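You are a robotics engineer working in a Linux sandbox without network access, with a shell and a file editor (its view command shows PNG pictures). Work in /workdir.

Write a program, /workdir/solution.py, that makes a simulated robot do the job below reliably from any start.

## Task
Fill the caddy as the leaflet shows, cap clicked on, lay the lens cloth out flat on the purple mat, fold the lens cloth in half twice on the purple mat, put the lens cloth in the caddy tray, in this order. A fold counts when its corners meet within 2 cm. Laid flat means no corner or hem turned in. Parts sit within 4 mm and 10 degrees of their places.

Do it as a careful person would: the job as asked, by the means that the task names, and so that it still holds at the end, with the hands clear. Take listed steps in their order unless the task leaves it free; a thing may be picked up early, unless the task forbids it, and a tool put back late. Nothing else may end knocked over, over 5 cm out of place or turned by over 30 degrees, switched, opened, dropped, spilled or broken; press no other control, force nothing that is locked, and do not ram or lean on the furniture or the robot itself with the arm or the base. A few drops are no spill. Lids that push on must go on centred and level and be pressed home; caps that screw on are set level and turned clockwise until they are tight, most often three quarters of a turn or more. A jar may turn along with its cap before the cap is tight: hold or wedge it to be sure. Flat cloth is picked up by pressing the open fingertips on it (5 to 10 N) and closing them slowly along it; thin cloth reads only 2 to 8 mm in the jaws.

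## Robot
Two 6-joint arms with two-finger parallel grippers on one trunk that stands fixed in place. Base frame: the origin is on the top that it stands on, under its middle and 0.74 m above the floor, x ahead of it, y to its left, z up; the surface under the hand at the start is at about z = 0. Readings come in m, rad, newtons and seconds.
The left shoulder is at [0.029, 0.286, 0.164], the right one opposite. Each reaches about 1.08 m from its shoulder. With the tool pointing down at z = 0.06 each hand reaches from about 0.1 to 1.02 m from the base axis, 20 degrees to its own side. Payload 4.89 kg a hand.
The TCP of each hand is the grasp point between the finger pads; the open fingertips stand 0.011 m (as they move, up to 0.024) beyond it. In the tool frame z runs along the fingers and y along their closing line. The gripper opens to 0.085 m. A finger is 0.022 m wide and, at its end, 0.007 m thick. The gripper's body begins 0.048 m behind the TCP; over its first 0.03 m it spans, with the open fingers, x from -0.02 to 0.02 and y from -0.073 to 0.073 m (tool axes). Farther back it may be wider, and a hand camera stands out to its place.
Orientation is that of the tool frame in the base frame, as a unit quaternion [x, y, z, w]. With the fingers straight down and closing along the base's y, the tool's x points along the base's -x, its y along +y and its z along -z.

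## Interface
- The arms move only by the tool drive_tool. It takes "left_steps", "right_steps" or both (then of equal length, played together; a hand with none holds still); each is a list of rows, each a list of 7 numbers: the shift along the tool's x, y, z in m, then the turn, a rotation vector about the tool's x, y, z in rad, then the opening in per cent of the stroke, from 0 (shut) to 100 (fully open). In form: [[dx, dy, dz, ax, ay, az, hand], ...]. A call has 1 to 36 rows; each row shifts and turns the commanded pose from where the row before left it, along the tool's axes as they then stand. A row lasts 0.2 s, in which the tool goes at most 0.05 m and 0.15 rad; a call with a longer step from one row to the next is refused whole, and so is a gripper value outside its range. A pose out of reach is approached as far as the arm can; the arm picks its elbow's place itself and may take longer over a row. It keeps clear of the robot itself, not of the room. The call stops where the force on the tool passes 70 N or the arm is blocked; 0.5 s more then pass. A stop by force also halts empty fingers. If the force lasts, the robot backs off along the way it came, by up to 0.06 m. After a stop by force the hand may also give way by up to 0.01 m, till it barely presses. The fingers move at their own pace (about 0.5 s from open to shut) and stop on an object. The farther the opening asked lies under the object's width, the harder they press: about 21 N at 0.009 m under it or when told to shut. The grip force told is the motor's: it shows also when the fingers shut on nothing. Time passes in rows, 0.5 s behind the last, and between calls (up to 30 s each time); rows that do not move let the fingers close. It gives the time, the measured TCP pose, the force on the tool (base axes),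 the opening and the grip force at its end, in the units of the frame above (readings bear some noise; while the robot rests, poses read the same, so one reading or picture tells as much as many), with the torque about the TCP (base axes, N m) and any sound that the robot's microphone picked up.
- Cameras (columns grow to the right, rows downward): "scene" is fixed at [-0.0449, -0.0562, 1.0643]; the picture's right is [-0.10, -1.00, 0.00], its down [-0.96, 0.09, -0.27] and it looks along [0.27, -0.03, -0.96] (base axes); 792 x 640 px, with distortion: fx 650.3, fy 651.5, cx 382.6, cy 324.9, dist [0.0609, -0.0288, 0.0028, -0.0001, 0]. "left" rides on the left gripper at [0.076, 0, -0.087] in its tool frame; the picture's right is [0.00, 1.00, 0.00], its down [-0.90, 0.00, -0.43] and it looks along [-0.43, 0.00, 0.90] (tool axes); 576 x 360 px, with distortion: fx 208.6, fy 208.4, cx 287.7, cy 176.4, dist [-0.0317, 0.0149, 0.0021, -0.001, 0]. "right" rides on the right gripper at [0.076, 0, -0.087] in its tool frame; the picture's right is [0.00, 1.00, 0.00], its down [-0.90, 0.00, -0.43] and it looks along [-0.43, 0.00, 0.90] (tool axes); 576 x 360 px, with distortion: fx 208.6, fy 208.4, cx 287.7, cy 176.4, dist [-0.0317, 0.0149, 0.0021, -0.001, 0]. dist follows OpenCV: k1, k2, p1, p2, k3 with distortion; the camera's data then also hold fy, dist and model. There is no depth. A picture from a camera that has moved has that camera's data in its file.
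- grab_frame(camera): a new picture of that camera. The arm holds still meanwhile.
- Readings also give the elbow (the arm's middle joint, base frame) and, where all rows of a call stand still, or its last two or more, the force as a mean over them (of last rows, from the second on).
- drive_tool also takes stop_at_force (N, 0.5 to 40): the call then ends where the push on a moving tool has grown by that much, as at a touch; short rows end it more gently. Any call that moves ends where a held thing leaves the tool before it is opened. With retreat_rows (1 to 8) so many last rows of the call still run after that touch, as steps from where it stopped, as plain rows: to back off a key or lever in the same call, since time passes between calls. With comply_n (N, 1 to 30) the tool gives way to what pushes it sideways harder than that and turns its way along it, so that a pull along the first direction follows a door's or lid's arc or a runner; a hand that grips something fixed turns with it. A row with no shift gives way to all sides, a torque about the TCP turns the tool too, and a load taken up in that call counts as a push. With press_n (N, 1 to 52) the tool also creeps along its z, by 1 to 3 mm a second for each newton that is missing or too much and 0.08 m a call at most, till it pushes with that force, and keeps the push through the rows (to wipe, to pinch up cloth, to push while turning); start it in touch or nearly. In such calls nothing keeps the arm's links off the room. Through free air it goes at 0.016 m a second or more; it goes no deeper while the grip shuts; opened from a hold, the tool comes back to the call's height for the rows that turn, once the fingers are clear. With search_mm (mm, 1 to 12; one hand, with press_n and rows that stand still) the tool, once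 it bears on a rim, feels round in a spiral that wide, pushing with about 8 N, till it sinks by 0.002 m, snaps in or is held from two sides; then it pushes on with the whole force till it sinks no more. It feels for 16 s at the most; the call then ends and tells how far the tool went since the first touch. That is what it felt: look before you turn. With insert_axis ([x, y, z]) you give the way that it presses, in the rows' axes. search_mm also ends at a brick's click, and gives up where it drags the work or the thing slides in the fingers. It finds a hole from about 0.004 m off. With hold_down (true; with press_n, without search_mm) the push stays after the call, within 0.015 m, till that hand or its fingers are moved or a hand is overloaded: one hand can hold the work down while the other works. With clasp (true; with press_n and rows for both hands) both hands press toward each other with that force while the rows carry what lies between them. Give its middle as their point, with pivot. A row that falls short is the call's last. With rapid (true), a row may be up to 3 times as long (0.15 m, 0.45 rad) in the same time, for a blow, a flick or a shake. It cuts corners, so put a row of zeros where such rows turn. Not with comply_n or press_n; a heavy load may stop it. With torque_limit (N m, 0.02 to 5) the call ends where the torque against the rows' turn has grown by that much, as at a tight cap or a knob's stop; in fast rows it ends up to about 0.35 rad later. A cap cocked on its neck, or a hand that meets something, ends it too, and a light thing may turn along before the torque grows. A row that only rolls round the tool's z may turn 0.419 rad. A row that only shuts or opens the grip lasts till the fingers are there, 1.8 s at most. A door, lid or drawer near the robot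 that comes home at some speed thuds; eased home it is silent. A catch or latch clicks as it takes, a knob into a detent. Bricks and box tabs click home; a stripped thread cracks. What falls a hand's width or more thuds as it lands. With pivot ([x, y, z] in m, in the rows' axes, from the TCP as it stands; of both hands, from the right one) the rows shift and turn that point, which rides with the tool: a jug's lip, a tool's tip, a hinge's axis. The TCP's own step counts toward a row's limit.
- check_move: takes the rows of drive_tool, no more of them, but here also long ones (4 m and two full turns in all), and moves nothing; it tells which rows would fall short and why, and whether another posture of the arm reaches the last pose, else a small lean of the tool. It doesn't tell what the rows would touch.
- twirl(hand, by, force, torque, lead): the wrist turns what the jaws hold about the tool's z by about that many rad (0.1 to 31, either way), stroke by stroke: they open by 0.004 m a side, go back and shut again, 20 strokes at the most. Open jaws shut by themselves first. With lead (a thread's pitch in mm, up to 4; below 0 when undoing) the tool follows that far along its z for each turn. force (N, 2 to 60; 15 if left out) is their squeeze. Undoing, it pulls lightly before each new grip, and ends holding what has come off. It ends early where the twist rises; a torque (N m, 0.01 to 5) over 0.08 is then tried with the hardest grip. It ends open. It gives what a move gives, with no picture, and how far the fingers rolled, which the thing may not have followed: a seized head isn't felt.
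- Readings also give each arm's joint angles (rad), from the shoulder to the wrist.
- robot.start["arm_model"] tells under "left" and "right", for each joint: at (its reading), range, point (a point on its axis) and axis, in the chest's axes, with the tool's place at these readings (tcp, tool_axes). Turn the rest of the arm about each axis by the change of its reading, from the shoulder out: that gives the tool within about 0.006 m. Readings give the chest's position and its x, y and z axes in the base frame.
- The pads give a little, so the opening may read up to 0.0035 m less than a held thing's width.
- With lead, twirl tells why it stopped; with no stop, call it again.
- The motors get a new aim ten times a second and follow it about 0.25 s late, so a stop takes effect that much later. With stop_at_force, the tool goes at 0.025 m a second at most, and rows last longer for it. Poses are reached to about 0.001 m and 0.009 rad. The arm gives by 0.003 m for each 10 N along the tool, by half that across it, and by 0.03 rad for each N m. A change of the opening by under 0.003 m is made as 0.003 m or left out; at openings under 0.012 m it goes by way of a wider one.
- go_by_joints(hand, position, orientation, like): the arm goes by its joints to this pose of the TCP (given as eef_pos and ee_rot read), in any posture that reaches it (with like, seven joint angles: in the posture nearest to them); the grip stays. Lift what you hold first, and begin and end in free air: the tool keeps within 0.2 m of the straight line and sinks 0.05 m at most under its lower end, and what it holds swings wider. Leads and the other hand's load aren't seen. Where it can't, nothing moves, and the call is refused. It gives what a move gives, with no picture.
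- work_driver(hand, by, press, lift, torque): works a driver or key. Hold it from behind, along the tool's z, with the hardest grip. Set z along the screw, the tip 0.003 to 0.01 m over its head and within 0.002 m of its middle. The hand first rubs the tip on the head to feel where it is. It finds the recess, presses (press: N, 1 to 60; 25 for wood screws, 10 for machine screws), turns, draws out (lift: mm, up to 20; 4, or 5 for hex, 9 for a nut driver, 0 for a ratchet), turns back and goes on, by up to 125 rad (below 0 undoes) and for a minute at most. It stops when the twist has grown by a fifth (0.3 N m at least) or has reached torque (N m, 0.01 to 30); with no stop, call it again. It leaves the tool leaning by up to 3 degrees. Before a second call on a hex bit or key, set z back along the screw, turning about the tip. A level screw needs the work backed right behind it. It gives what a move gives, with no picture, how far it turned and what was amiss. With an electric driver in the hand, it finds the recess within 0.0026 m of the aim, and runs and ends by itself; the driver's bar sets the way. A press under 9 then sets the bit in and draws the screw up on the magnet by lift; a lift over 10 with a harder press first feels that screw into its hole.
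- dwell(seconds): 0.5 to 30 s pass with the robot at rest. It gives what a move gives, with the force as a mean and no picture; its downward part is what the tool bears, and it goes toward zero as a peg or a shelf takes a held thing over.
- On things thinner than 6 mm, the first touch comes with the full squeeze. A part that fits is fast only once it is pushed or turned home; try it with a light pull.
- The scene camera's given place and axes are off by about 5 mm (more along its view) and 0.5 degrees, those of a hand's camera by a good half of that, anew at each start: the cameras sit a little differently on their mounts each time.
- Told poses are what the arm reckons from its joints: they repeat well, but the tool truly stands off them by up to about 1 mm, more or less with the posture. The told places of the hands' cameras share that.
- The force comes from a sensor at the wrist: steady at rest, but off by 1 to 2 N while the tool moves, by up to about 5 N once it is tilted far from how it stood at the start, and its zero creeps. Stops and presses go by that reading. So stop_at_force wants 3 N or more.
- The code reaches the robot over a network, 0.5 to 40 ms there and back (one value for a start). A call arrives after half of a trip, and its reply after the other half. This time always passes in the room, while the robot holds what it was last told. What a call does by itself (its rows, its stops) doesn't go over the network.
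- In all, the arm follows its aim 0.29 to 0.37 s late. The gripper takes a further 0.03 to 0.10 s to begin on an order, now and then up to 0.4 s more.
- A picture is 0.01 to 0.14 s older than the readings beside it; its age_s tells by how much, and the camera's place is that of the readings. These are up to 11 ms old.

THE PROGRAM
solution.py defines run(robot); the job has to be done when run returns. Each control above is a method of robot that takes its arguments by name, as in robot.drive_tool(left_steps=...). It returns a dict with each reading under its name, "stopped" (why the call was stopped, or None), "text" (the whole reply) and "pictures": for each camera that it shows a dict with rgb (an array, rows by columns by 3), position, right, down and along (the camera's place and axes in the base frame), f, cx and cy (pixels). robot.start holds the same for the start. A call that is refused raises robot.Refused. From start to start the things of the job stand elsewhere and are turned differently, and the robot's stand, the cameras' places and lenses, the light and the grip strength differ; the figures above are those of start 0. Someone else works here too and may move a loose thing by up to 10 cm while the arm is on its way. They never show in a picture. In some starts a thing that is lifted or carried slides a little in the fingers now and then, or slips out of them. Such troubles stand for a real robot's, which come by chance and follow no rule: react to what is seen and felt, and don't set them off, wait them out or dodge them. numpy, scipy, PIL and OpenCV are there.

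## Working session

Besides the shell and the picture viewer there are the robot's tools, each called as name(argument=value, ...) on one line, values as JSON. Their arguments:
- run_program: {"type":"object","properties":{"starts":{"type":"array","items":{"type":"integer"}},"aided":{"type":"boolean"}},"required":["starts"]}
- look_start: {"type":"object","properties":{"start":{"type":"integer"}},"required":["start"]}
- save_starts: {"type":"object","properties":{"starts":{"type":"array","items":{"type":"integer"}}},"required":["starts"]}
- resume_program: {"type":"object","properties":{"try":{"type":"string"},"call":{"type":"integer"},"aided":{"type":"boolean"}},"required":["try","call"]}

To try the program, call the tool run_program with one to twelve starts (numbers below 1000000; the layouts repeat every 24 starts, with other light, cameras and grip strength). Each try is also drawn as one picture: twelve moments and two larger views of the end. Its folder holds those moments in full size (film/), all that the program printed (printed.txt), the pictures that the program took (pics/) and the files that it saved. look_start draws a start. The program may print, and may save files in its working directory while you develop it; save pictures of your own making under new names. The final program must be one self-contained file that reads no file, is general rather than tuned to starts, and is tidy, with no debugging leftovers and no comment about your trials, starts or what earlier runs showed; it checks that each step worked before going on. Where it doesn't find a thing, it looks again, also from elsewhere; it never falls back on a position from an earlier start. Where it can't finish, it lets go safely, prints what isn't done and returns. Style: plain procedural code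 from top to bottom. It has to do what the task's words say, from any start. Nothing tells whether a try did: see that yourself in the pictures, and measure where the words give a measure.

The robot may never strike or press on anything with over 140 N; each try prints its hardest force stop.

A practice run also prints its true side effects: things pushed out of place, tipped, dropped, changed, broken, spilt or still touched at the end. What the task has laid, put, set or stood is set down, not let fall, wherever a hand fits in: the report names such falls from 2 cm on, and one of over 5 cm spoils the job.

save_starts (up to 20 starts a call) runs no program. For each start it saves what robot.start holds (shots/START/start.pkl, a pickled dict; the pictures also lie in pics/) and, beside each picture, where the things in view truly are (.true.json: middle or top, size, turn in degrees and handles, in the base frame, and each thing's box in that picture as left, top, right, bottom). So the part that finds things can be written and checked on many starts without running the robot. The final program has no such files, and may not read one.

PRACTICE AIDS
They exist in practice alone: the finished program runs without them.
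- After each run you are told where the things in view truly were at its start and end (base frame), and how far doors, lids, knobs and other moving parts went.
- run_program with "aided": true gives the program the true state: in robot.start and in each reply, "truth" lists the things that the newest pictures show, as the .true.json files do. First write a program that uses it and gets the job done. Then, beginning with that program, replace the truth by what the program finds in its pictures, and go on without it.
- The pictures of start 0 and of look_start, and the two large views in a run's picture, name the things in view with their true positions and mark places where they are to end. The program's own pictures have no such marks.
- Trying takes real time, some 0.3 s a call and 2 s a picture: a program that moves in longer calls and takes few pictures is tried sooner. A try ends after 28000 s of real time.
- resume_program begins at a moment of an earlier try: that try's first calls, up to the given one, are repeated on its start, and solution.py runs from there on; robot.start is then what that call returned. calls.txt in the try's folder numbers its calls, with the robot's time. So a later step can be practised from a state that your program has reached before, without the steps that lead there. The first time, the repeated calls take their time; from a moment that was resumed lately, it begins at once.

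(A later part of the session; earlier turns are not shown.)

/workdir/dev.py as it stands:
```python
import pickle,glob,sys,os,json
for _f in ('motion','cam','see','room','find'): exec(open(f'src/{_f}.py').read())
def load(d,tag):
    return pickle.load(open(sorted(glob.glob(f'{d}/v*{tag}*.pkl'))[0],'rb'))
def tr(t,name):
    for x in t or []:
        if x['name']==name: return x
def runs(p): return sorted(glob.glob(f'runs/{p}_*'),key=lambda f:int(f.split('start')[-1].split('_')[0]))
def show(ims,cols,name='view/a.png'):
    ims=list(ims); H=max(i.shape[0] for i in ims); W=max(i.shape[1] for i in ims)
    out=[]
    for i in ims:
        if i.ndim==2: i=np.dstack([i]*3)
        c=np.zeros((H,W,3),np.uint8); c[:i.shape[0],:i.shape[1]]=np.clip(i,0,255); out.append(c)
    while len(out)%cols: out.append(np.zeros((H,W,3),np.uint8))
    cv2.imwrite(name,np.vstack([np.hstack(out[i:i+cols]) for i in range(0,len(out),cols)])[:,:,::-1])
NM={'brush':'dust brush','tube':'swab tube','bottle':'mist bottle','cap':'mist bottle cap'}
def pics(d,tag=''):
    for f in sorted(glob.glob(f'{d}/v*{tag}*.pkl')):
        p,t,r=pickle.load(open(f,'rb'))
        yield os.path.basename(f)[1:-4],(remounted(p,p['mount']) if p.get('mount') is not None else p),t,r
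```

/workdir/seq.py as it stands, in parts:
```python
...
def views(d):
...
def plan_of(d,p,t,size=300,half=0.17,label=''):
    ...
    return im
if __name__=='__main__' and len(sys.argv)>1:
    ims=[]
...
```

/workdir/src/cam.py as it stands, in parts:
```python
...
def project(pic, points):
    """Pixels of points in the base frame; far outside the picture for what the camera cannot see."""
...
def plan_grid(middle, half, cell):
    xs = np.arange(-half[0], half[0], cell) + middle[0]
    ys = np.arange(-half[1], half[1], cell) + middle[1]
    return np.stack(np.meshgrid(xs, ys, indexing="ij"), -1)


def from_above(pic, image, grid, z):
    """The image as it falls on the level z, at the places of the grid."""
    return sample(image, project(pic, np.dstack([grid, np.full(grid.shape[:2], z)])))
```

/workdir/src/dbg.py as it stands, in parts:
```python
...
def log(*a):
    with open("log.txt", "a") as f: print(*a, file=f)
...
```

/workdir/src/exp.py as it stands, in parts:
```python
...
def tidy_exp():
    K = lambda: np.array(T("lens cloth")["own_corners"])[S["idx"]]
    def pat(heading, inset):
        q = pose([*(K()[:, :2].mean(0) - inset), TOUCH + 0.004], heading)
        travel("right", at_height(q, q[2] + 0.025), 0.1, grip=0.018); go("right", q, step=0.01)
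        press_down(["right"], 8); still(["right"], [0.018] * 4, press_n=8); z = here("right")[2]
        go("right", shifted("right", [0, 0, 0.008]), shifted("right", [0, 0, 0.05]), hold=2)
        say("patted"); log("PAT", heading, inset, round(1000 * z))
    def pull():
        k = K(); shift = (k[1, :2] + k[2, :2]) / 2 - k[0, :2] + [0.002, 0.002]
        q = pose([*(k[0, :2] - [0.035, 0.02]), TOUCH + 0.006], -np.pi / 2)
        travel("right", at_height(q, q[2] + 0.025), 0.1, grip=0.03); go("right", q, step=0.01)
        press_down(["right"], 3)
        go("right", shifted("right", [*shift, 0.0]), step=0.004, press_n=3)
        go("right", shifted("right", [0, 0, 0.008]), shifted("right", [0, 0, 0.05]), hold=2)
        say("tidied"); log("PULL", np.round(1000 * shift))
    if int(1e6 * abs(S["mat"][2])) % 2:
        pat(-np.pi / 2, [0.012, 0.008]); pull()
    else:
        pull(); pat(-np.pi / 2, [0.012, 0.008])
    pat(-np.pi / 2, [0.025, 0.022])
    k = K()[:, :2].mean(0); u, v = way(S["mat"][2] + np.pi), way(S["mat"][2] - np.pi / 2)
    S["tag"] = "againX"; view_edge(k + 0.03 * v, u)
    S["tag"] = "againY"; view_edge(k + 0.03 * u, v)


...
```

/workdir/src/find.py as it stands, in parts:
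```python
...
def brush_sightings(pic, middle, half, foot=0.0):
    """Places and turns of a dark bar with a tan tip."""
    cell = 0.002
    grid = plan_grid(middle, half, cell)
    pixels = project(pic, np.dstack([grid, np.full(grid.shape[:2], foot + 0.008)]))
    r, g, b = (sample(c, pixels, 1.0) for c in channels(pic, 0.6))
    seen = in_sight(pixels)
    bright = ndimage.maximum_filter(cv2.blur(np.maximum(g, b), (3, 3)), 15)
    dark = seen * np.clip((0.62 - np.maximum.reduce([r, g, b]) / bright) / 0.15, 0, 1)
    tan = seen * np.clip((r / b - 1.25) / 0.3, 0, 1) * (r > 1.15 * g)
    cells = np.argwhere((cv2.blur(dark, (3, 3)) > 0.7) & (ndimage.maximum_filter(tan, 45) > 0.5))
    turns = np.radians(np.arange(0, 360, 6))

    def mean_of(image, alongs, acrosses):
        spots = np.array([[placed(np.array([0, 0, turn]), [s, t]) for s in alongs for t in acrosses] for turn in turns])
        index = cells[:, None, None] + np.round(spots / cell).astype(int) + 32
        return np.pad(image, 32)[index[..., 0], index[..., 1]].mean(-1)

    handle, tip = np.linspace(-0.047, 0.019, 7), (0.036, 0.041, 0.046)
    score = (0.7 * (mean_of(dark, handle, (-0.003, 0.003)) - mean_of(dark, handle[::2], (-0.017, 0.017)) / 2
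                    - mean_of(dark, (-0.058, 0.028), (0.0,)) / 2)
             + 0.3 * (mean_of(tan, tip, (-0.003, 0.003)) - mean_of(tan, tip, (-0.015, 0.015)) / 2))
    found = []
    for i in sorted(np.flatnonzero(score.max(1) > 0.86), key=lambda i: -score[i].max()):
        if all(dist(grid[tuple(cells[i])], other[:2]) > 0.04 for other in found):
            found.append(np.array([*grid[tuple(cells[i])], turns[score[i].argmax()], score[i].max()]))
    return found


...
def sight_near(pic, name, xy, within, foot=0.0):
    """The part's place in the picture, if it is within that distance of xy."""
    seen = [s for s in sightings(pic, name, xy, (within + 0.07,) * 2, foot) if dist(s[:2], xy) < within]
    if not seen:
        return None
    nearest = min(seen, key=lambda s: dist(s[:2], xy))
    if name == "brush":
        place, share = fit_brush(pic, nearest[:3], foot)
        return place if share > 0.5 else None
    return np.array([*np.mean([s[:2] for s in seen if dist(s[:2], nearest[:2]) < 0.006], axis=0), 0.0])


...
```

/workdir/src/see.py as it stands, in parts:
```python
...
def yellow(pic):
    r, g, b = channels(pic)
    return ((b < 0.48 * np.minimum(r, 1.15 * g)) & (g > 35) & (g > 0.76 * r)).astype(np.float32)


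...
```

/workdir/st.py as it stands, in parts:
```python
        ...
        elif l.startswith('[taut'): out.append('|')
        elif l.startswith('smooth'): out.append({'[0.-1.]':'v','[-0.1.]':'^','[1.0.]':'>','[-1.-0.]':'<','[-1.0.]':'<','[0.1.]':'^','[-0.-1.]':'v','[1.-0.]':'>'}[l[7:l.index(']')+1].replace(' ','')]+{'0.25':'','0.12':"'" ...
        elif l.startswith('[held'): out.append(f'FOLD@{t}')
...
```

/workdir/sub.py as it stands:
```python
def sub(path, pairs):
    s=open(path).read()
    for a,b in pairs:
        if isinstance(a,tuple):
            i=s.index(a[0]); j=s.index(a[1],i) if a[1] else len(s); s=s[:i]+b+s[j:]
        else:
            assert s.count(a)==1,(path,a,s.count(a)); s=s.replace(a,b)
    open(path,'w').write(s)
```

View /workdir/view/a.png

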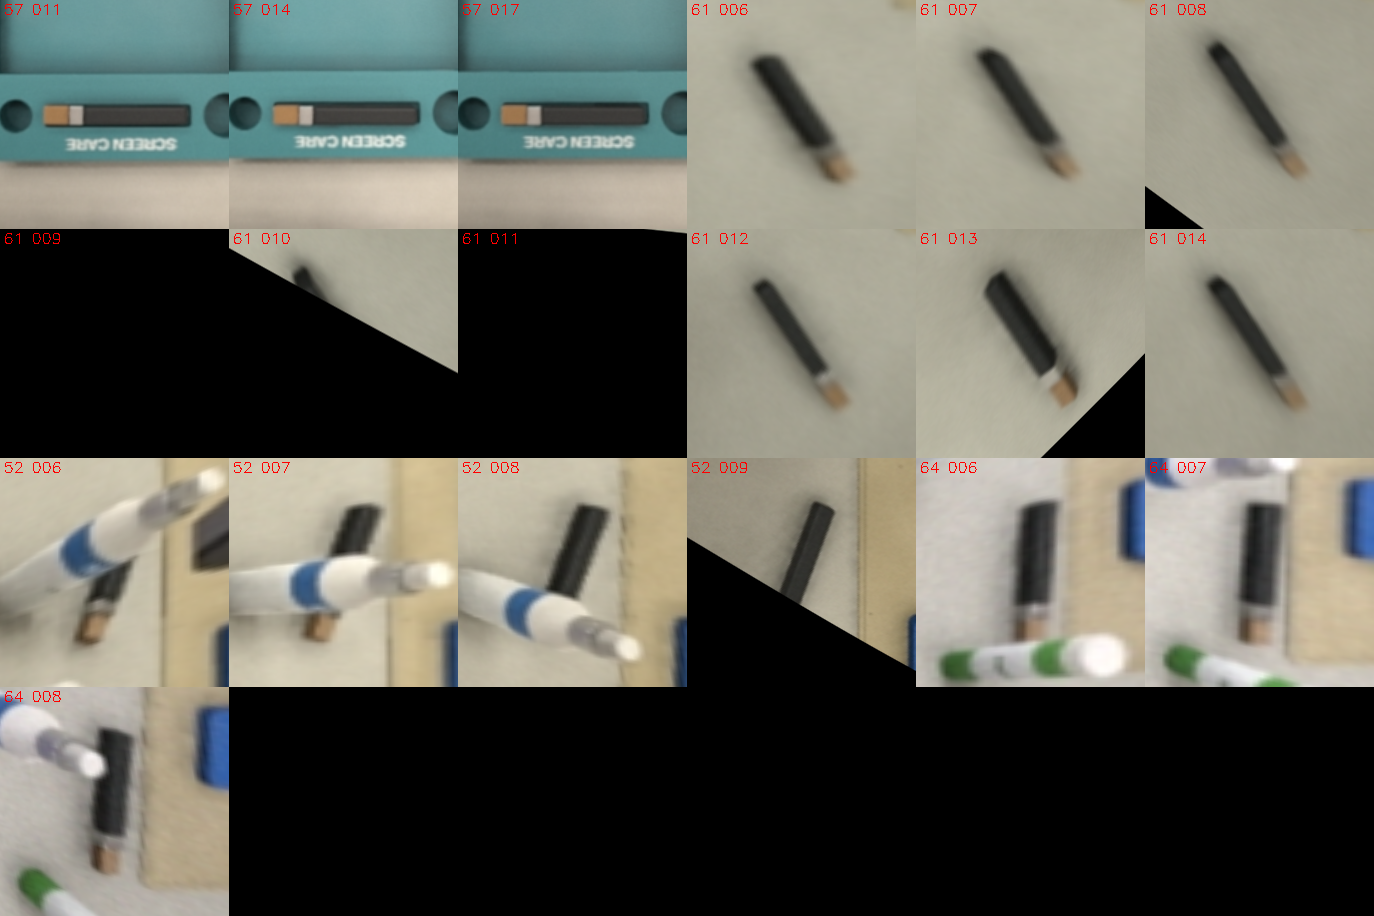

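```bash
cd /workdir && python3 - <<'P'
from sub import sub
sub('src/find.py',[("tan = seen * np.clip((r / b - 1.25) / 0.3, 0, 1) * (r > 1.15 * g)","tan = seen * np.clip((r / g - 1.05) / 0.09, 0, 1) * np.clip((g / b - 1.02) / 0.06, 0, 1) * (g < 1.6 * b)"),
("score.max(1) > 0.86","score.max(1) > 0.8"),("share > 0.5 else None","share > 0.35 else None")])
P
for r in 015_start3 037_start48 037_start54 038_start53; do echo == $r; grep -v "^  check\|^caddy" runs/$r/log.txt | grep -B5 -A8 "left the tool" | head -16 | cut -c1-150; done; cat runs/037_start48/calls.txt | sed -n 68,78p | cut -c1-200
```

```text
== 015_start3
span 0.293 [ 0.  -2.2 -0.2] [ 0.2  1.5 -0.2]
[view] #122 t=183/277 l 460 290 300 h-1.6 w85.1 | r 371 -92 361 h0.0 w85.1  C 490 -212 5, 323 -99 23, 469 105 2, 363 -10 5 open 0.54 top 32
area 0.0389
option 6.0 [0.466 0.101] [ 0.324 -0.085] 0.021 [([0.463, 0.081, 0.026, -1.722], 0.03), ([0.344, -0.088, 0.026, -0.12], 0.03)]
[pinch] #128 t=195/303 l 464 82 48 h-1.7 w3.6 | r 343 -87 49 h-0.1 w0.0  C 490 -212 5, 320 -99 22, 459 110 27, 363 -10 6 open 0.53 top 33
  #132 t=203 STOP stopped in row 2 (right hand): the held thing left the tool; the commanded pose is now the measured one []
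[pinch] #132 t=203/325 l 464 82 48 h-1.7 w3.6 | r 349 -88 49 h-0.1 w0.0  C 487 -211 5, 313 -102 17, 459 110 27, 363 -11 6 open 0.53 top 33
[pinch] #136 t=212/348 l 464 82 48 h-1.7 w3.6 | r 353 -89 48 h-0.1 w2.6  C 478 -211 5, 316 -100 29, 459 110 27, 367 -16 28 open 0.47 top 34
[taut] #138 t=217/359 l 530 42 330 h-1.1 w3.6 | r 531 -164 330 h0.5 w3.3 stopped in row 4 (right hand): the force on the tool changed by as muc C 533 
span 0.198 [-0.1 -1.7 -0.3] [ 0.2  1.3 -0.4]
[view] #146 t=228/382 l 459 290 301 h-1.6 w85.1 | r 370 -91 360 h0.0 w85.1  C 451 -192 13, 236 -194 11, 245 61 6, 499 54 9 open 0.82 top 34
area 0.0594
option 3.8 [0.497 0.051] [0.253 0.053] 0.006 [([0.269, 0.039, 0.026, -0.011], 0.022), ([0.48, 0.037, 0.026, 6.272], 0.022)]
[pinch] #152 t=242/407 l 269 39 47 h-0.0 w2.0 | r 481 36 48 h-0.0 w0.0  C 451 -192 13, 236 -194 11, 240 53 19, 498 57 9 open 0.81 top 34
--
[taut] #158 t=257/446 l 231 48 330 h-1.5 w2.0 | r 231 -170 331 h-1.5 w2.3 stopped in row 5 (left hand): the force on the tool changed by as much C 209
== 037_start48
sits bottle [-0.5  0.3]
part cap survey err [-0.6 -1. ] close err along 0.2 across -0.7 
clearance 0.015 cloth 0.00
[shut] #71 t=100/115 r 372 200 29 h0.8 w22.7  
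part cap survey err [0.7 0.7] close err along 0.4 across -0.5 
  #73 t=102 STOP stopped in row 5 (right hand): the held thing left the tool; the commanded pose is now the measured one []
part cap survey err [71.7 47.7] close err along -1.0 across -0.4 
part cap survey err [-0.4 -1. ] close err along -1.0 across -1.4 
clearance 0.015 cloth 0.00
[shut] #84 t=110/126 r 301 150 28 h1.1 w25.2  
part cap survey err [-5.3 -9.6] close err along -1.7 across -0.3 
slide [ 0.00984199  0.         -0.        ]
[down] #90 t=119/141 r 385 -258 130 h0.0 w25.2  
[search] #91 t=136/162 r 385 -256 130 h-0.0 w25.2  
== 037_start54
sits bottle [-1.6  1.2]
part cap survey err [ 0.6 -0.3] close err along 2.0 across 0.1 
clearance 0.015 cloth 0.00
[shut] #83 t=111/137 r 394 301 28 h1.1 w22.7  
part cap survey err [0.9 1.8] close err along 0.7 across -0.0 
  #86 t=115 STOP stopped in row 4 (right hand): the held thing left the tool; the commanded pose is now the measured one ['heard: thud']
slide [-0.00114613  0.         -0.        ]
part cap [0.39389939 0.30083379 0.        ] None
part cap survey err [0.7 1.2] close err along 2.4 across 0.4 
clearance 0.015 cloth 0.00
[shut] #107 t=139/174 r 238 157 28 h1.1 w22.7  
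part cap survey err [0.8 2.3] close err along 1.2 across 0.1 
slide [-0.0014101  0.        -0.       ]
[down] #113 t=149/189 r 397 -256 120 h-0.0 w22.7  
--
[taut] #151 t=222/346 l 171 74 330 h0.2 w2.5 | r 170 -113 330 h-0.0 w2.5 stopped in row 4 (left hand): the force on the tool changed by as much C 149 
== 038_start53
[surveyed] #30 t=36/53 r 430 138 251 h1.0 w85.3  
part brush survey err [-0.7 -0.1] close err along -2.7 across 0.4 yaw 0.2
clearance 0.015 cloth 0.00
[shut] #36 t=42/61 r 310 149 27 h1.6 w12.8  
part brush survey err [ 0.6 -2.7] close err along -2.7 across -0.6 yaw -0.8
  #38 t=46 STOP stopped in row 12 (right hand): the held thing left the tool; the commanded pose is now the measured one ['heard: thud']
slide [ 0.01005457  0.         -0.        ]
part brush [0.31064738 0.15927177 1.59212432] None
part brush survey err [-0.7 -1.1] close err along -0.9 across -1.5 yaw 359.1
clearance 0.015 cloth 0.00
[shut] #76 t=84/117 r 355 -31 27 h-0.1 w13.3  
part brush survey err [-1.  -0.4] close err along -1.0 across -0.5 yaw 360.1
slide [0.0103916  0.         6.28318531]
[down] #81 t=92/131 r 394 -325 44 h-1.6 w12.8  
--
[taut] #203 t=322/592 l 491 100 330 h-0.1 w1.7 | r 489 -142 329 h1.8 w2.0 stopped in row 27 (right hand): the force on the tool changed by as mu C 535
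68 96.5 s grab_frame
69 98.1 s drive_tool
70 99.1 s drive_tool
71 100.4 s drive_tool
72 100.4 s grab_frame
73 101.8 s drive_tool
74 103.0 s drive_tool
75 104.0 s drive_tool
76 104.1 s check_move
77 105.1 s drive_tool
78 105.1 s grab_frame
```

```bash
cd /workdir && cat > /tmp/s1.py <<'P'
import sys
sys.argv=sys.argv[:1]+sys.argv[1:]
A=sys.argv[1:]; sys.argv=sys.argv[:1]
exec(open('seq.py').read())
ims=[]
for d in A[0].split(','):
    d='runs/'+d
    L=[l for l in open(d+'/log.txt')]
    acts=[]; last=''
    for l in L:
        if l.startswith('smooth'): last={'[0.-1.]':'-y','[-0.1.]':'+y','[1.0.]':'+x','[-1.-0.]':'-x','[-1.0.]':'-x','[0.1.]':'+y','[-0.-1.]':'-y','[1.-0.]':'+x'}[l[7:l.index(']')+1].replace(' ','')]+l[l.index(']')+1:].split()[0]
        elif l.startswith('[taut'): last='spread'
        elif l.startswith('   area'): acts.append((last,l.split()[1])); last='?'
    for (a,k,n,p,t),(act,area) in zip(views(d),acts):
        if float(area)>0.85: ims.append(plan_of(d,p,t,280,label='%s %s %s'%(d[-2:],act,area)))
show(ims[int(A[1]):int(A[2])],5)
P
python3 /tmp/s1.py 038_start64 0 20; grep "area" runs/038_start64/log.txt | tail -26
```

```text
   area 0.832 lacks [20, 52, 23, 61, 15, -8] blunt [8, 11, 2, 0]
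   area 0.852 lacks [6, 39, 24, 57, 15, -9] blunt [8, 4, 2, 3]
   area 0.988 lacks [10, 14, 0, 8, -2, -1] blunt [9, 5, 1, 2]
   area 0.948 lacks [10, 19, 13, 12, 6, 1] blunt [9, 5, 2, 6]
   area 0.993 lacks [-3, 13, 12, 5, -1, 4] blunt [12, 5, 2, 4]
   area 0.960 lacks [1, 17, 8, 19, 0, -4] blunt [9, 5, 3, 6]
   area 0.954 lacks [10, 10, -3, 15, 12, 9] blunt [7, 5, 9, 5]
   area 0.990 lacks [1, 2, 0, 7, 9, 8] blunt [5, 5, 7, 3]
   area 0.990 lacks [1, 0, 0, 7, 9, 6] blunt [6, 4, 6, 3]
   area 0.990 lacks [0, 0, 0, 6, 9, 7] blunt [5, 6, 4, 2]
   area 0.989 lacks [0, 1, 1, 7, 8, 5] blunt [5, 6, 7, 3]
   area 0.953 lacks [5, 16, 9, 14, 7, 5] blunt [2, 10, 5, 3]
   area 0.956 lacks [-8, 12, 12, 16, 4, 4] blunt [2, 1, 7, 5]
   area 0.995 lacks [3, 8, 6, 6, 1, -1] blunt [1, 5, 6, 3]
   area 0.965 lacks [0, 8, 10, 10, 8, 3] blunt [3, 4, 6, 3]
   area 0.964 lacks [7, 6, -2, 17, 14, 7] blunt [4, 12, 5, 4]
   area 0.993 lacks [1, 0, -3, 6, 7, 7] blunt [3, 7, 6, 1]
   area 0.992 lacks [2, 1, -3, 8, 9, 7] blunt [4, 8, 7, 3]
   area 0.992 lacks [1, 1, -2, 5, 7, 7] blunt [3, 7, 5, 2]
   area 0.992 lacks [0, 1, -2, 6, 7, 7] blunt [4, 5, 5, 2]
   area 0.940 lacks [4, 22, 9, 14, 6, 12] blunt [0, 10, 8, 6]
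   area 0.953 lacks [3, 18, 13, 9, 3, 5] blunt [2, 7, 5, 4]
   area 0.993 lacks [2, 8, 6, 5, 1, 0] blunt [2, 4, 8, 3]
   area 0.993 lacks [-3, 17, 13, 7, 0, 6] blunt [8, 4, 6, 1]
   area 0.996 lacks [0, 9, 4, 5, -2, 2] blunt [5, 6, 7, 4]
   area 0.966 lacks [5, 18, 19, 10, 7, 2] blunt [10, 7, 5, 3]
```

View /workdir/view/a.png

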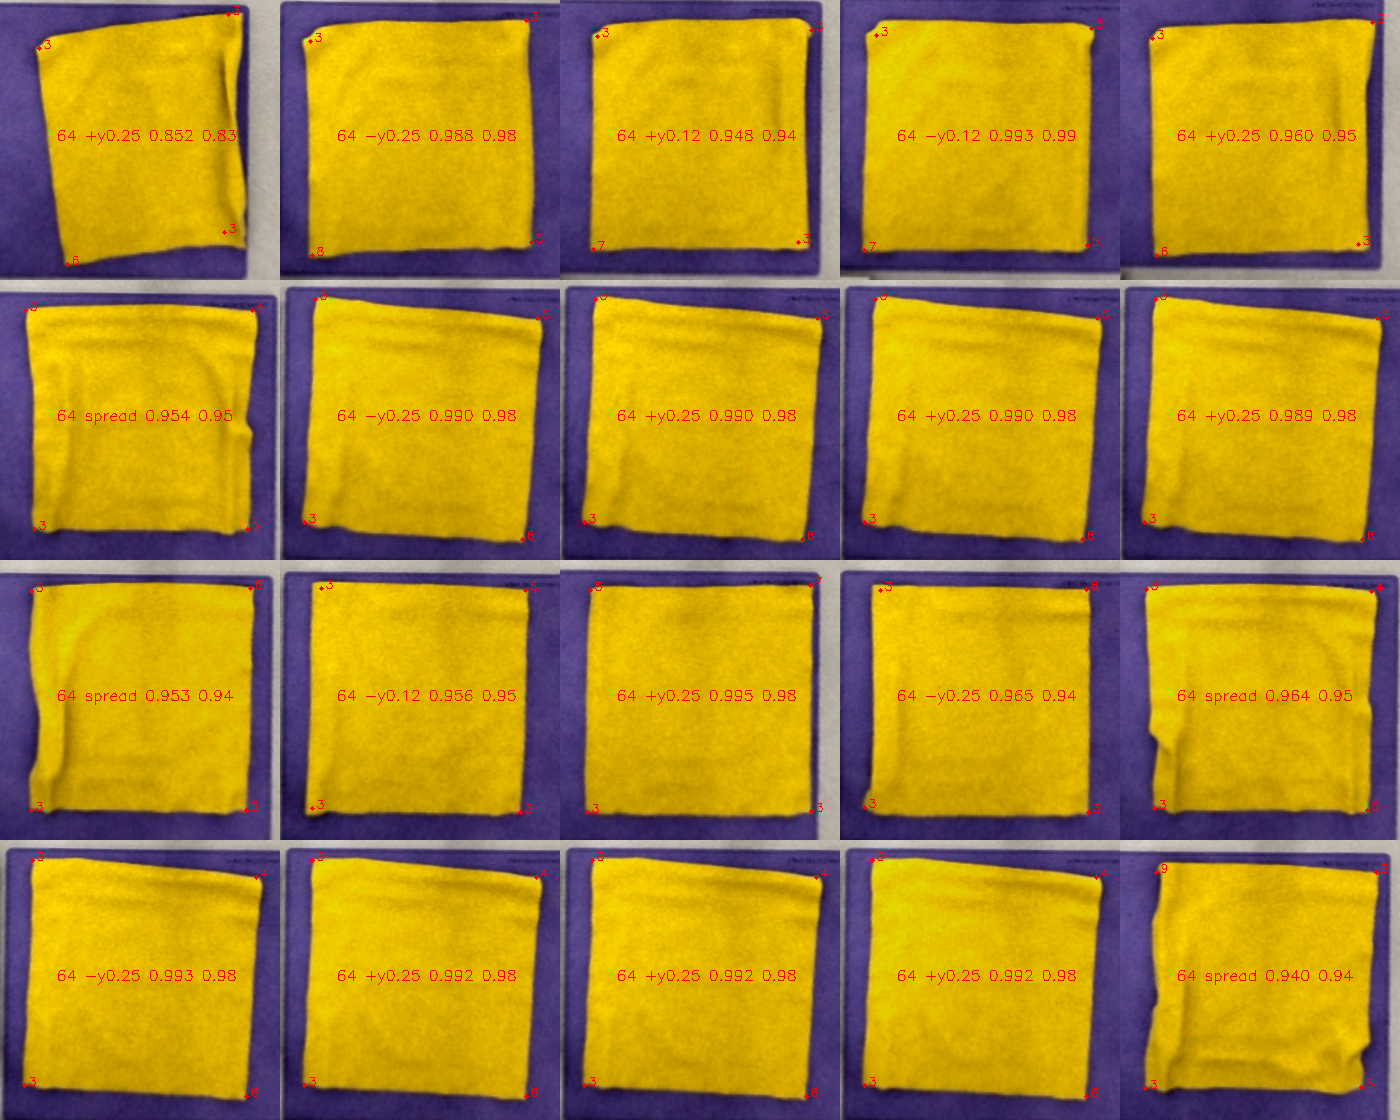

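```bash
cd /workdir && cat > folds.py <<'P'
# folds.py PREFIXES: per fold attempt, corner offsets after fold 1 and fold 2
import sys,glob,re,numpy as np
def C(l): return np.array([[int(v) for v in c.split()] for c in l.split(' C ')[1].split(' open')[0].split(', ')])
def attempts(d):
    out=[]; cur=None; lack=None
    for l in open(d+'/log.txt'):
        if l.startswith('   area') and float(l.split()[1])>0.9: lack=l.split(None,1)[1].strip()
        if l.startswith('[strip]') and ' C ' in l: cur={'one':C(l),'lack':lack}
        if l.startswith('[quarter]') and cur: cur['two']=C(l); out.append(cur)
        if l.startswith('[tray]') and out: out[-1]['tray']=C(l)
    for a in out:
        K=a['one']; o=np.argsort(K[:,1])
        a['idx']=[*o[2:][np.argsort(K[o[2:],0])],*o[:2][np.argsort(K[o[:2],0])][::-1]]
    return out
sp=lambda K,n:max(np.linalg.norm((a-b)[:n]) for a in K for b in K)
if __name__=='__main__':
  for p in sys.argv[1].split(','):
    for d in sorted(glob.glob(f'runs/{p}_*'),key=lambda f:int(f.split('start')[-1].split('_')[0])):
        for a in attempts(d):
            U,L,l,u=a['one'][a['idx']]; f=lambda v:'%3d %3d'%tuple(v[:2])
            K=a['two'][a['idx']]
            print(d[5:8],d.split('start')[-1],'| U+',f(U-L),'z%2d U-'%U[2],f(u-l),'z%2d'%u[2],'L %d | rel L+: U+'%np.linalg.norm(L-l),f(K[0]-K[1]),'L-',f(K[2]-K[1]),'U-',f(K[3]-K[1]),'z',*['%2d'%z for z in K[:,2]],'| %2.0f/%2.0f'%(sp(K,2),sp(K,3)),'T %2.0f/%2.0f'%(sp(a['tray'],2),sp(a['tray'],3)) if 'tray' in a else '',a['lack'].replace('lacks ','').replace('blunt ','').replace(', ',' ') if len(sys.argv)>2 else '')
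P
python3 folds.py 037,038 1
```

```text
037 51 | U+  -8  -1 z 5 U-  -3   0 z15 L 275 | rel L+: U+  -6  -4 L-  -1  -4 U-  -2 -10 z 15 16 13  3 | 10/17 T 14/21 1.010 [6 5 -1 0 -2 -1] [6 3 4 2]
037 52 | U+  -2   2 z12 U-  -7   2 z 7 L 268 | rel L+: U+  -2   2 L-  10  -1 U-   2  -2 z 14 14  6  3 | 12/15 T 15/16 1.003 [-2 1 2 -1 -1 1] [0 5 4 6]
037 52 | U+  -3   1 z 6 U-  -7   2 z 9 L 274 | rel L+: U+   0  -1 L-  16  -5 U-   7 -11 z  7  3  5  3 | 17/17 T 15/15 0.998 [-2 -4 -2 -1 5 7] [2 2 3 2]
037 54 | U+ -13  -9 z18 U-  -5   2 z 5 L 275 | rel L+: U+ -20 -10 L-  -2  -1 U-  -1 -10 z 21 12  8  3 | 22/26  1.001 [2 3 1 1 1 2] [2 2 3 0]
037 55 | U+  -4  -8 z 5 U- -10   1 z 5 L 278 | rel L+: U+ -18   1 L-  -6   2 U- -11  -7 z  7  3  3  3 | 18/18 T 18/18 1.001 [2 4 -3 7 1 3] [5 4 2 4]
037 58 | U+  -9  -1 z 7 U-  -5   1 z 8 L 275 | rel L+: U+  -3   1 L-   2   0 U-  -1 -10 z 15 14  9  3 | 11/16 T 10/17 1.004 [2 5 2 -1 1 6] [3 6 3 4]
037 59 | U+  -7  -5 z 7 U-  -5   0 z 5 L 277 | rel L+: U+  -7  -6 L-   0  -6 U-  -1 -13 z 10  6  4  3 | 13/13 T 11/12 1.022 [-6 -5 -4 -2 -4 0] [4 1 1 3]
037 60 | U+ -10  -5 z17 U-  -6  -1 z11 L 272 | rel L+: U+ -17  -1 L-   0   2 U-  -1  -5 z 22 17  4  3 | 17/25 T 18/26 1.001 [1 2 4 -2 1 2] [0 5 2 5]
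038 53 | U+  -4  -2 z 5 U- -13   8 z18 L 275 | rel L+: U+   1  -3 L-   4  -2 U-  -6  -9 z 12 10  5  3 | 12/13 T 14/15 1.006 [-4 -1 0 6 2 0] [3 3 7 3]
038 54 | U+  -9  -3 z 6 U-  -4   2 z13 L 275 | rel L+: U+  -8  -3 L-  -1  -1 U-  -2 -13 z 13 12 10  3 | 13/16 T 12/15 1.003 [-3 3 2 5 1 1] [4 3 4 3]
038 62 | U+ -15 -25 z10 U-  -6   5 z 8 L 275 | rel L+: U+  -9 -22 L-  61 -25 U-  56 -36 z 14 21  3  5 | 70/71  0.999 [2 1 4 1 4 0] [2 3 1 7]
038 63 | U+  -9  -2 z 7 U-  -4   0 z10 L 271 | rel L+: U+ -12  -2 L-  -5  -1 U-  -4  -9 z 11 12  3  3 | 12/13 T 14/15 0.997 [-2 2 2 2 2 4] [5 7 7 0]
038 65 | U+  -8  -4 z 8 U-  -5   3 z 5 L 278 | rel L+: U+ -12  -3 L-  -7  -4 U- -15 -11 z  8  3  3  3 | 19/19  1.000 [2 0 -4 4 1 0] [3 5 5 2]
038 65 | U+  -4  -7 z10 U-  -7   4 z 6 L 273 | rel L+: U+   7  -1 L-  64 -28 U-  49 -36 z 15 10  3  5 | 70/70  0.999 [1 1 4 0 3 1] [3 7 6 8]
038 66 | U+  -2  -2 z 9 U-  -6   2 z 7 L 276 | rel L+: U+  -1  -4 L-   2  -2 U-  -3  -8 z 16 10  8  4 |  9/13 T  8/11 1.004 [3 0 -2 0 0 0] [4 7 4 4]
038 67 | U+  -7  -1 z 8 U- -10  11 z16 L 276 | rel L+: U+  -5   2 L-   3  -3 U- -12 -29 z 11  3  3  5 | 32/32  0.998 [3 4 2 5 3 0] [2 8 3 3]
```

```bash
cd /workdir && cat > /tmp/f1.py <<'P'
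import sys
exec(open('dev.py').read())
from folds import attempts,sp
ims=[]
for d in runs('037')+runs('038'):
    A=attempts(d); P=[x for x in pics(d,'_top')]
    for a,(n,p,t,r) in zip(A,P):
        K=a['two'][a['idx']]/1000; m=K[1,:2]-0.06
        g=plan_grid(m,(0.1,0.1),0.0006); im=from_above(p,p['rgb'],g,0.006).astype(float)
        y=yellow(p)>0.5; im=np.clip(im*205/np.median(p['rgb'][...,0][y]),0,255); im=np.clip((im-90)*1.6+40,0,255).astype(np.uint8)
        for k,col in zip(K,((255,0,0),(0,160,0),(0,0,255),(0,0,0))):
            ij=((k[:2]-g[0,0])/0.0006).astype(int); cv2.circle(im,(int(ij[1]),int(ij[0])),2,col,-1)
        cv2.putText(im,'%s %s %.0f'%(d[5:8],d[-2:],sp(a['two'],2)),(90,130),0,0.6,(255,0,0),1); ims.append(im)
show(ims,4)
P
python3 /tmp/f1.py
```

```text
(no output)
```

View /workdir/view/a.png

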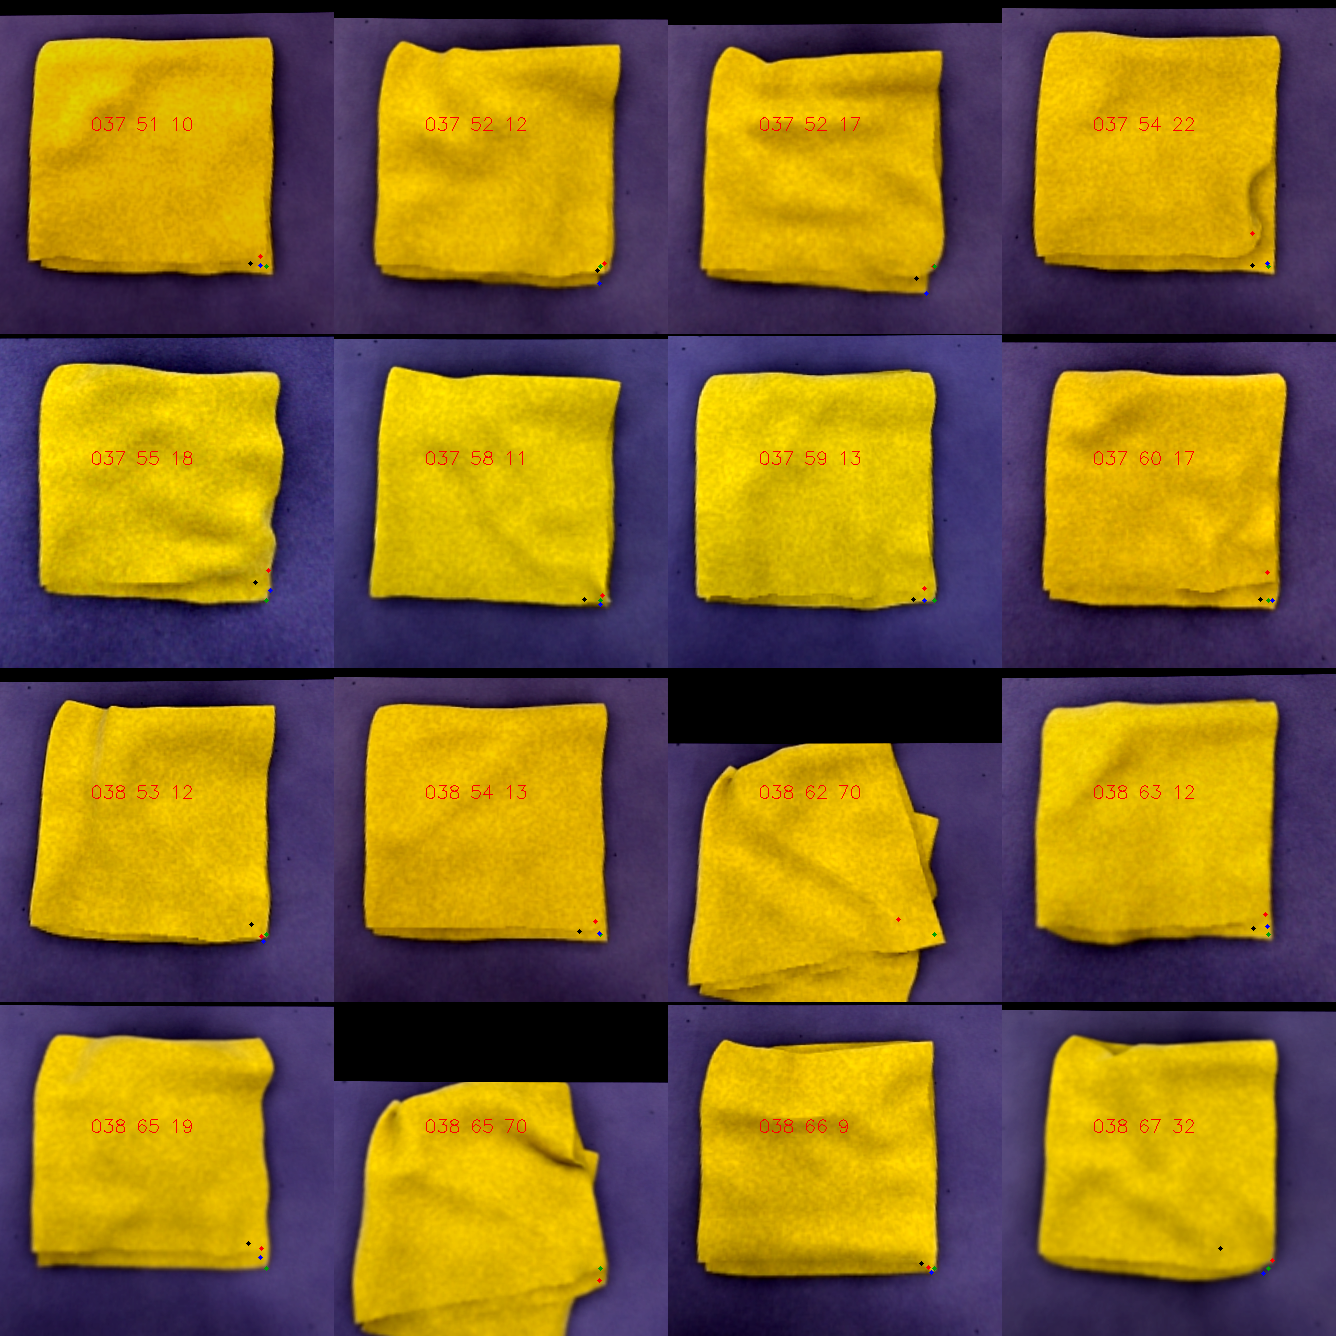

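```bash
cd /workdir && cat > /tmp/f2.py <<'P'
import sys
exec(open('dev.py').read())
from folds import attempts,sp
ims=[]
for d in runs('037')+runs('038'):
    A=attempts(d); L=list(pics(d,'')); tops=[i for i,x in enumerate(L) if x[0].endswith('_top')]
    for a,i in zip(A,tops):
        j=max(k for k in range(i) if L[k][0].endswith('view_edge'))
        n,p,t,r=L[j]; K=a['one'][a['idx']]/1000
        y=yellow(p)>0.5; s=205/np.median(p['rgb'][...,0][y])
        for U,Lo in ((0,1),(3,2)):
            uv=project(p,K[Lo]+[-0.012,-0.012*np.sign(K[Lo][1]-K[:,1].mean()),0]); M=np.array([[3.6,0,85-3.6*uv[0]],[0,3.6,85-3.6*uv[1]]])
            im=cv2.warpAffine(p['rgb'],M,(170,170),flags=cv2.INTER_CUBIC).astype(float); im=np.clip((im*s-90)*1.6+40,0,255).astype(np.uint8)
            for k,col in ((U,(255,0,0)),(Lo,(0,160,0))):
                w=M@np.append(project(p,K[k]),1); cv2.circle(im,(int(w[0]),int(w[1])),1,col,-1)
            o=1000*(K[U]-K[Lo]); cv2.putText(im,'%s %d %d z%d'%(d[7]+d[-2:],o[0],o[1]*(1 if U==0 else -1),1000*K[U][2]),(3,165),0,0.45,(255,255,255),1); ims.append(im)
show(ims,8)
P
python3 /tmp/f2.py
```

```text
(no output)
```

View /workdir/view/a.png

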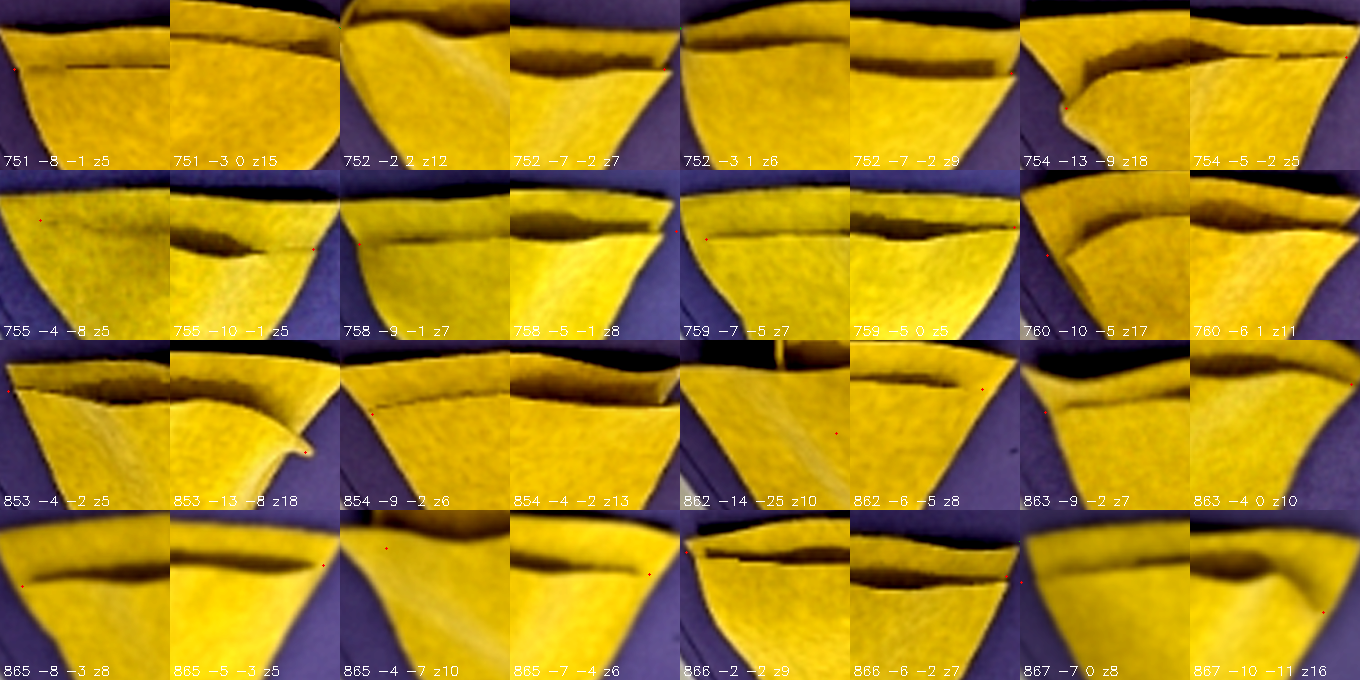

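```bash
cd /workdir && cat > /tmp/f3.py <<'P'
import glob,numpy as np
from folds import C
for d in sorted(glob.glob('runs/03[78]_*')):
    flat=None; seq=[]
    for l in open(d+'/log.txt'):
        if ' C ' not in l: continue
        tag=l[1:l.index(']')]
        if tag=='view' and float(l.split(' open ')[1].split()[0])>0.9: seq=[('flat',C(l))]
        elif tag in('held','hang','laid','strip') and seq: seq.append((tag,C(l)))
        elif tag=='quarter' and seq:
            K=[k for t,k in seq if t=='strip'][-1]; o=np.argsort(K[:,1]); idx=[*o[2:][np.argsort(K[o[2:],0])],*o[:2][np.argsort(K[o[:2],0])][::-1]]
            F=seq[0][1]; far=set(np.argsort(F[:,0])[2:])
            s=''
            for t,k in seq:
                k=k[idx]
                if t=='flat': s+='flat z '+' '.join('%2d'%z for z in k[:,2])
                elif t in('hang','laid','strip') and len(s)<150: s+=' | %s %d,%d %d,%d z %s'%(t[0],*(k[0]-k[1])[:2],*(k[3]-k[2])[:2],' '.join('%d'%z for z in k[:,2]))
                if t=='strip' and k is not None and np.array_equal(k,K[idx]): break
            print(d[7]+d[-2:],'U far' if {idx[0],idx[3]}==far else 'mixed',s); seq=[]
P
python3 /tmp/f3.py
```

```text
751 U far flat z  3  6 17  5 | h 2,-1 24,-8 z 23 20 31 23 | l 0,0 3,-1 z 5 3 3 15 | s 0,0 3,-1 z 5 3 3 14 | s -8,-1 -3,0 z 5 3 3 15
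752 mixed flat z  3  9 12  6 | h -4,-2 20,-5 z 27 21 22 20 | l -14,-2 1,1 z 11 15 3 7 | s -14,-1 1,1 z 10 13 3 7 | s -2,2 -7,2 z 12 11 3 7
752 U far flat z  3 17  7  5 | h 1,3 26,3 z 25 31 20 22 | l 3,3 1,1 z 3 3 3 9 | s 3,3 2,1 z 3 3 3 8 | s -2,1 -6,2 z 6 3 3 9 | s -3,1 -7,2 z 6 3 3 9
754 U far flat z 11  3  9  3 | h 5,-5 11,-4 z 28 22 21 20 | l -6,-10 2,0 z 18 7 3 5 | s -6,-10 2,0 z 18 7 3 5 | s -13,-9 -5,2 z 18 9 3 5
755 U far flat z  3  4  3  3 | h 3,-8 2,0 z 28 22 20 22 | l 5,-8 -1,0 z 3 3 3 5 | s 5,-7 -1,0 z 3 3 3 5 | s -2,-8 -9,1 z 5 3 3 5 | s -4,-8 -10,1 z 5 3 4 5
758 U far flat z  3  3 21  3 | h 0,8 23,-6 z 22 23 24 20 | l 0,0 2,0 z 5 3 3 7 | s -1,0 3,0 z 5 3 3 6 | s -9,-1 -5,1 z 7 5 4 8
759 U far flat z  6 10  3  6 | h 20,-2 7,-2 z 20 23 20 20 | l 1,-2 2,-1 z 7 3 3 5 | s 1,-2 2,-1 z 7 3 3 5 | s -7,-5 -5,0 z 7 3 3 5
760 U far flat z 14  3  3  7 | h 4,-1 2,-5 z 26 24 21 21 | l -3,-5 2,-2 z 16 11 7 10 | s -3,-5 2,-2 z 16 11 7 10 | s -10,-5 -6,-1 z 17 12 8 11
853 U far flat z  3  6  8 14 | h 3,3 15,3 z 20 23 23 27 | l 3,0 -7,6 z 4 3 7 19 | s 3,0 -6,7 z 4 3 6 19 | s -4,-2 -13,8 z 5 3 7 18
854 U far flat z  3  3 19  3 | h 19,-7 16,-3 z 26 22 25 22 | l -1,-3 1,0 z 7 5 3 12 | s -1,-4 1,1 z 6 5 3 12 | s -9,-3 -4,2 z 6 5 3 13
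862 mixed flat z  3  7  3  3 | h 0,-22 2,1 z 38 22 23 23 | l -28,-29 2,3 z 4 3 8 8 | s -28,-29 2,3 z 4 3 9 8 | s -23,-27 2,3 z 5 3 17 15 | s -15,-25 -6,5 z 10 11 10 8
863 U far flat z  3  8  3  6 | h 1,0 4,-5 z 23 20 24 22 | l 11,2 1,0 z 20 20 10 13 | s 0,-1 1,-1 z 9 5 10 13 | s -9,-2 -4,0 z 7 6 11 10
865 U far flat z  5 17 10  3 | h 33,0 11,2 z 23 26 21 24 | l 2,-5 2,3 z 8 3 3 4 | s 2,-5 2,3 z 8 3 3 4 | s -8,-4 -5,3 z 8 3 3 5
865 mixed flat z  3  7  3  3 | h -4,-9 1,-2 z 26 23 23 21 | l -7,-7 1,3 z 11 15 5 6 | s -7,-7 2,3 z 11 15 5 6 | s -4,-6 -6,4 z 11 14 5 6 | s -4,-7 -7,4 z 10 13 5 6
866 U far flat z  6  3  7  3 | h 2,4 4,2 z 23 23 21 21 | l 4,0 1,1 z 8 6 3 5 | s 5,0 1,1 z 8 6 3 5 | s -2,-2 -6,2 z 9 7 3 7
867 U far flat z  8 14  3 14 | h 21,1 14,8 z 22 26 21 24 | l 0,-1 -4,10 z 8 3 3 15 | s 0,-1 -3,10 z 7 3 3 15 | s -7,-1 -10,11 z 8 3 3 16
```

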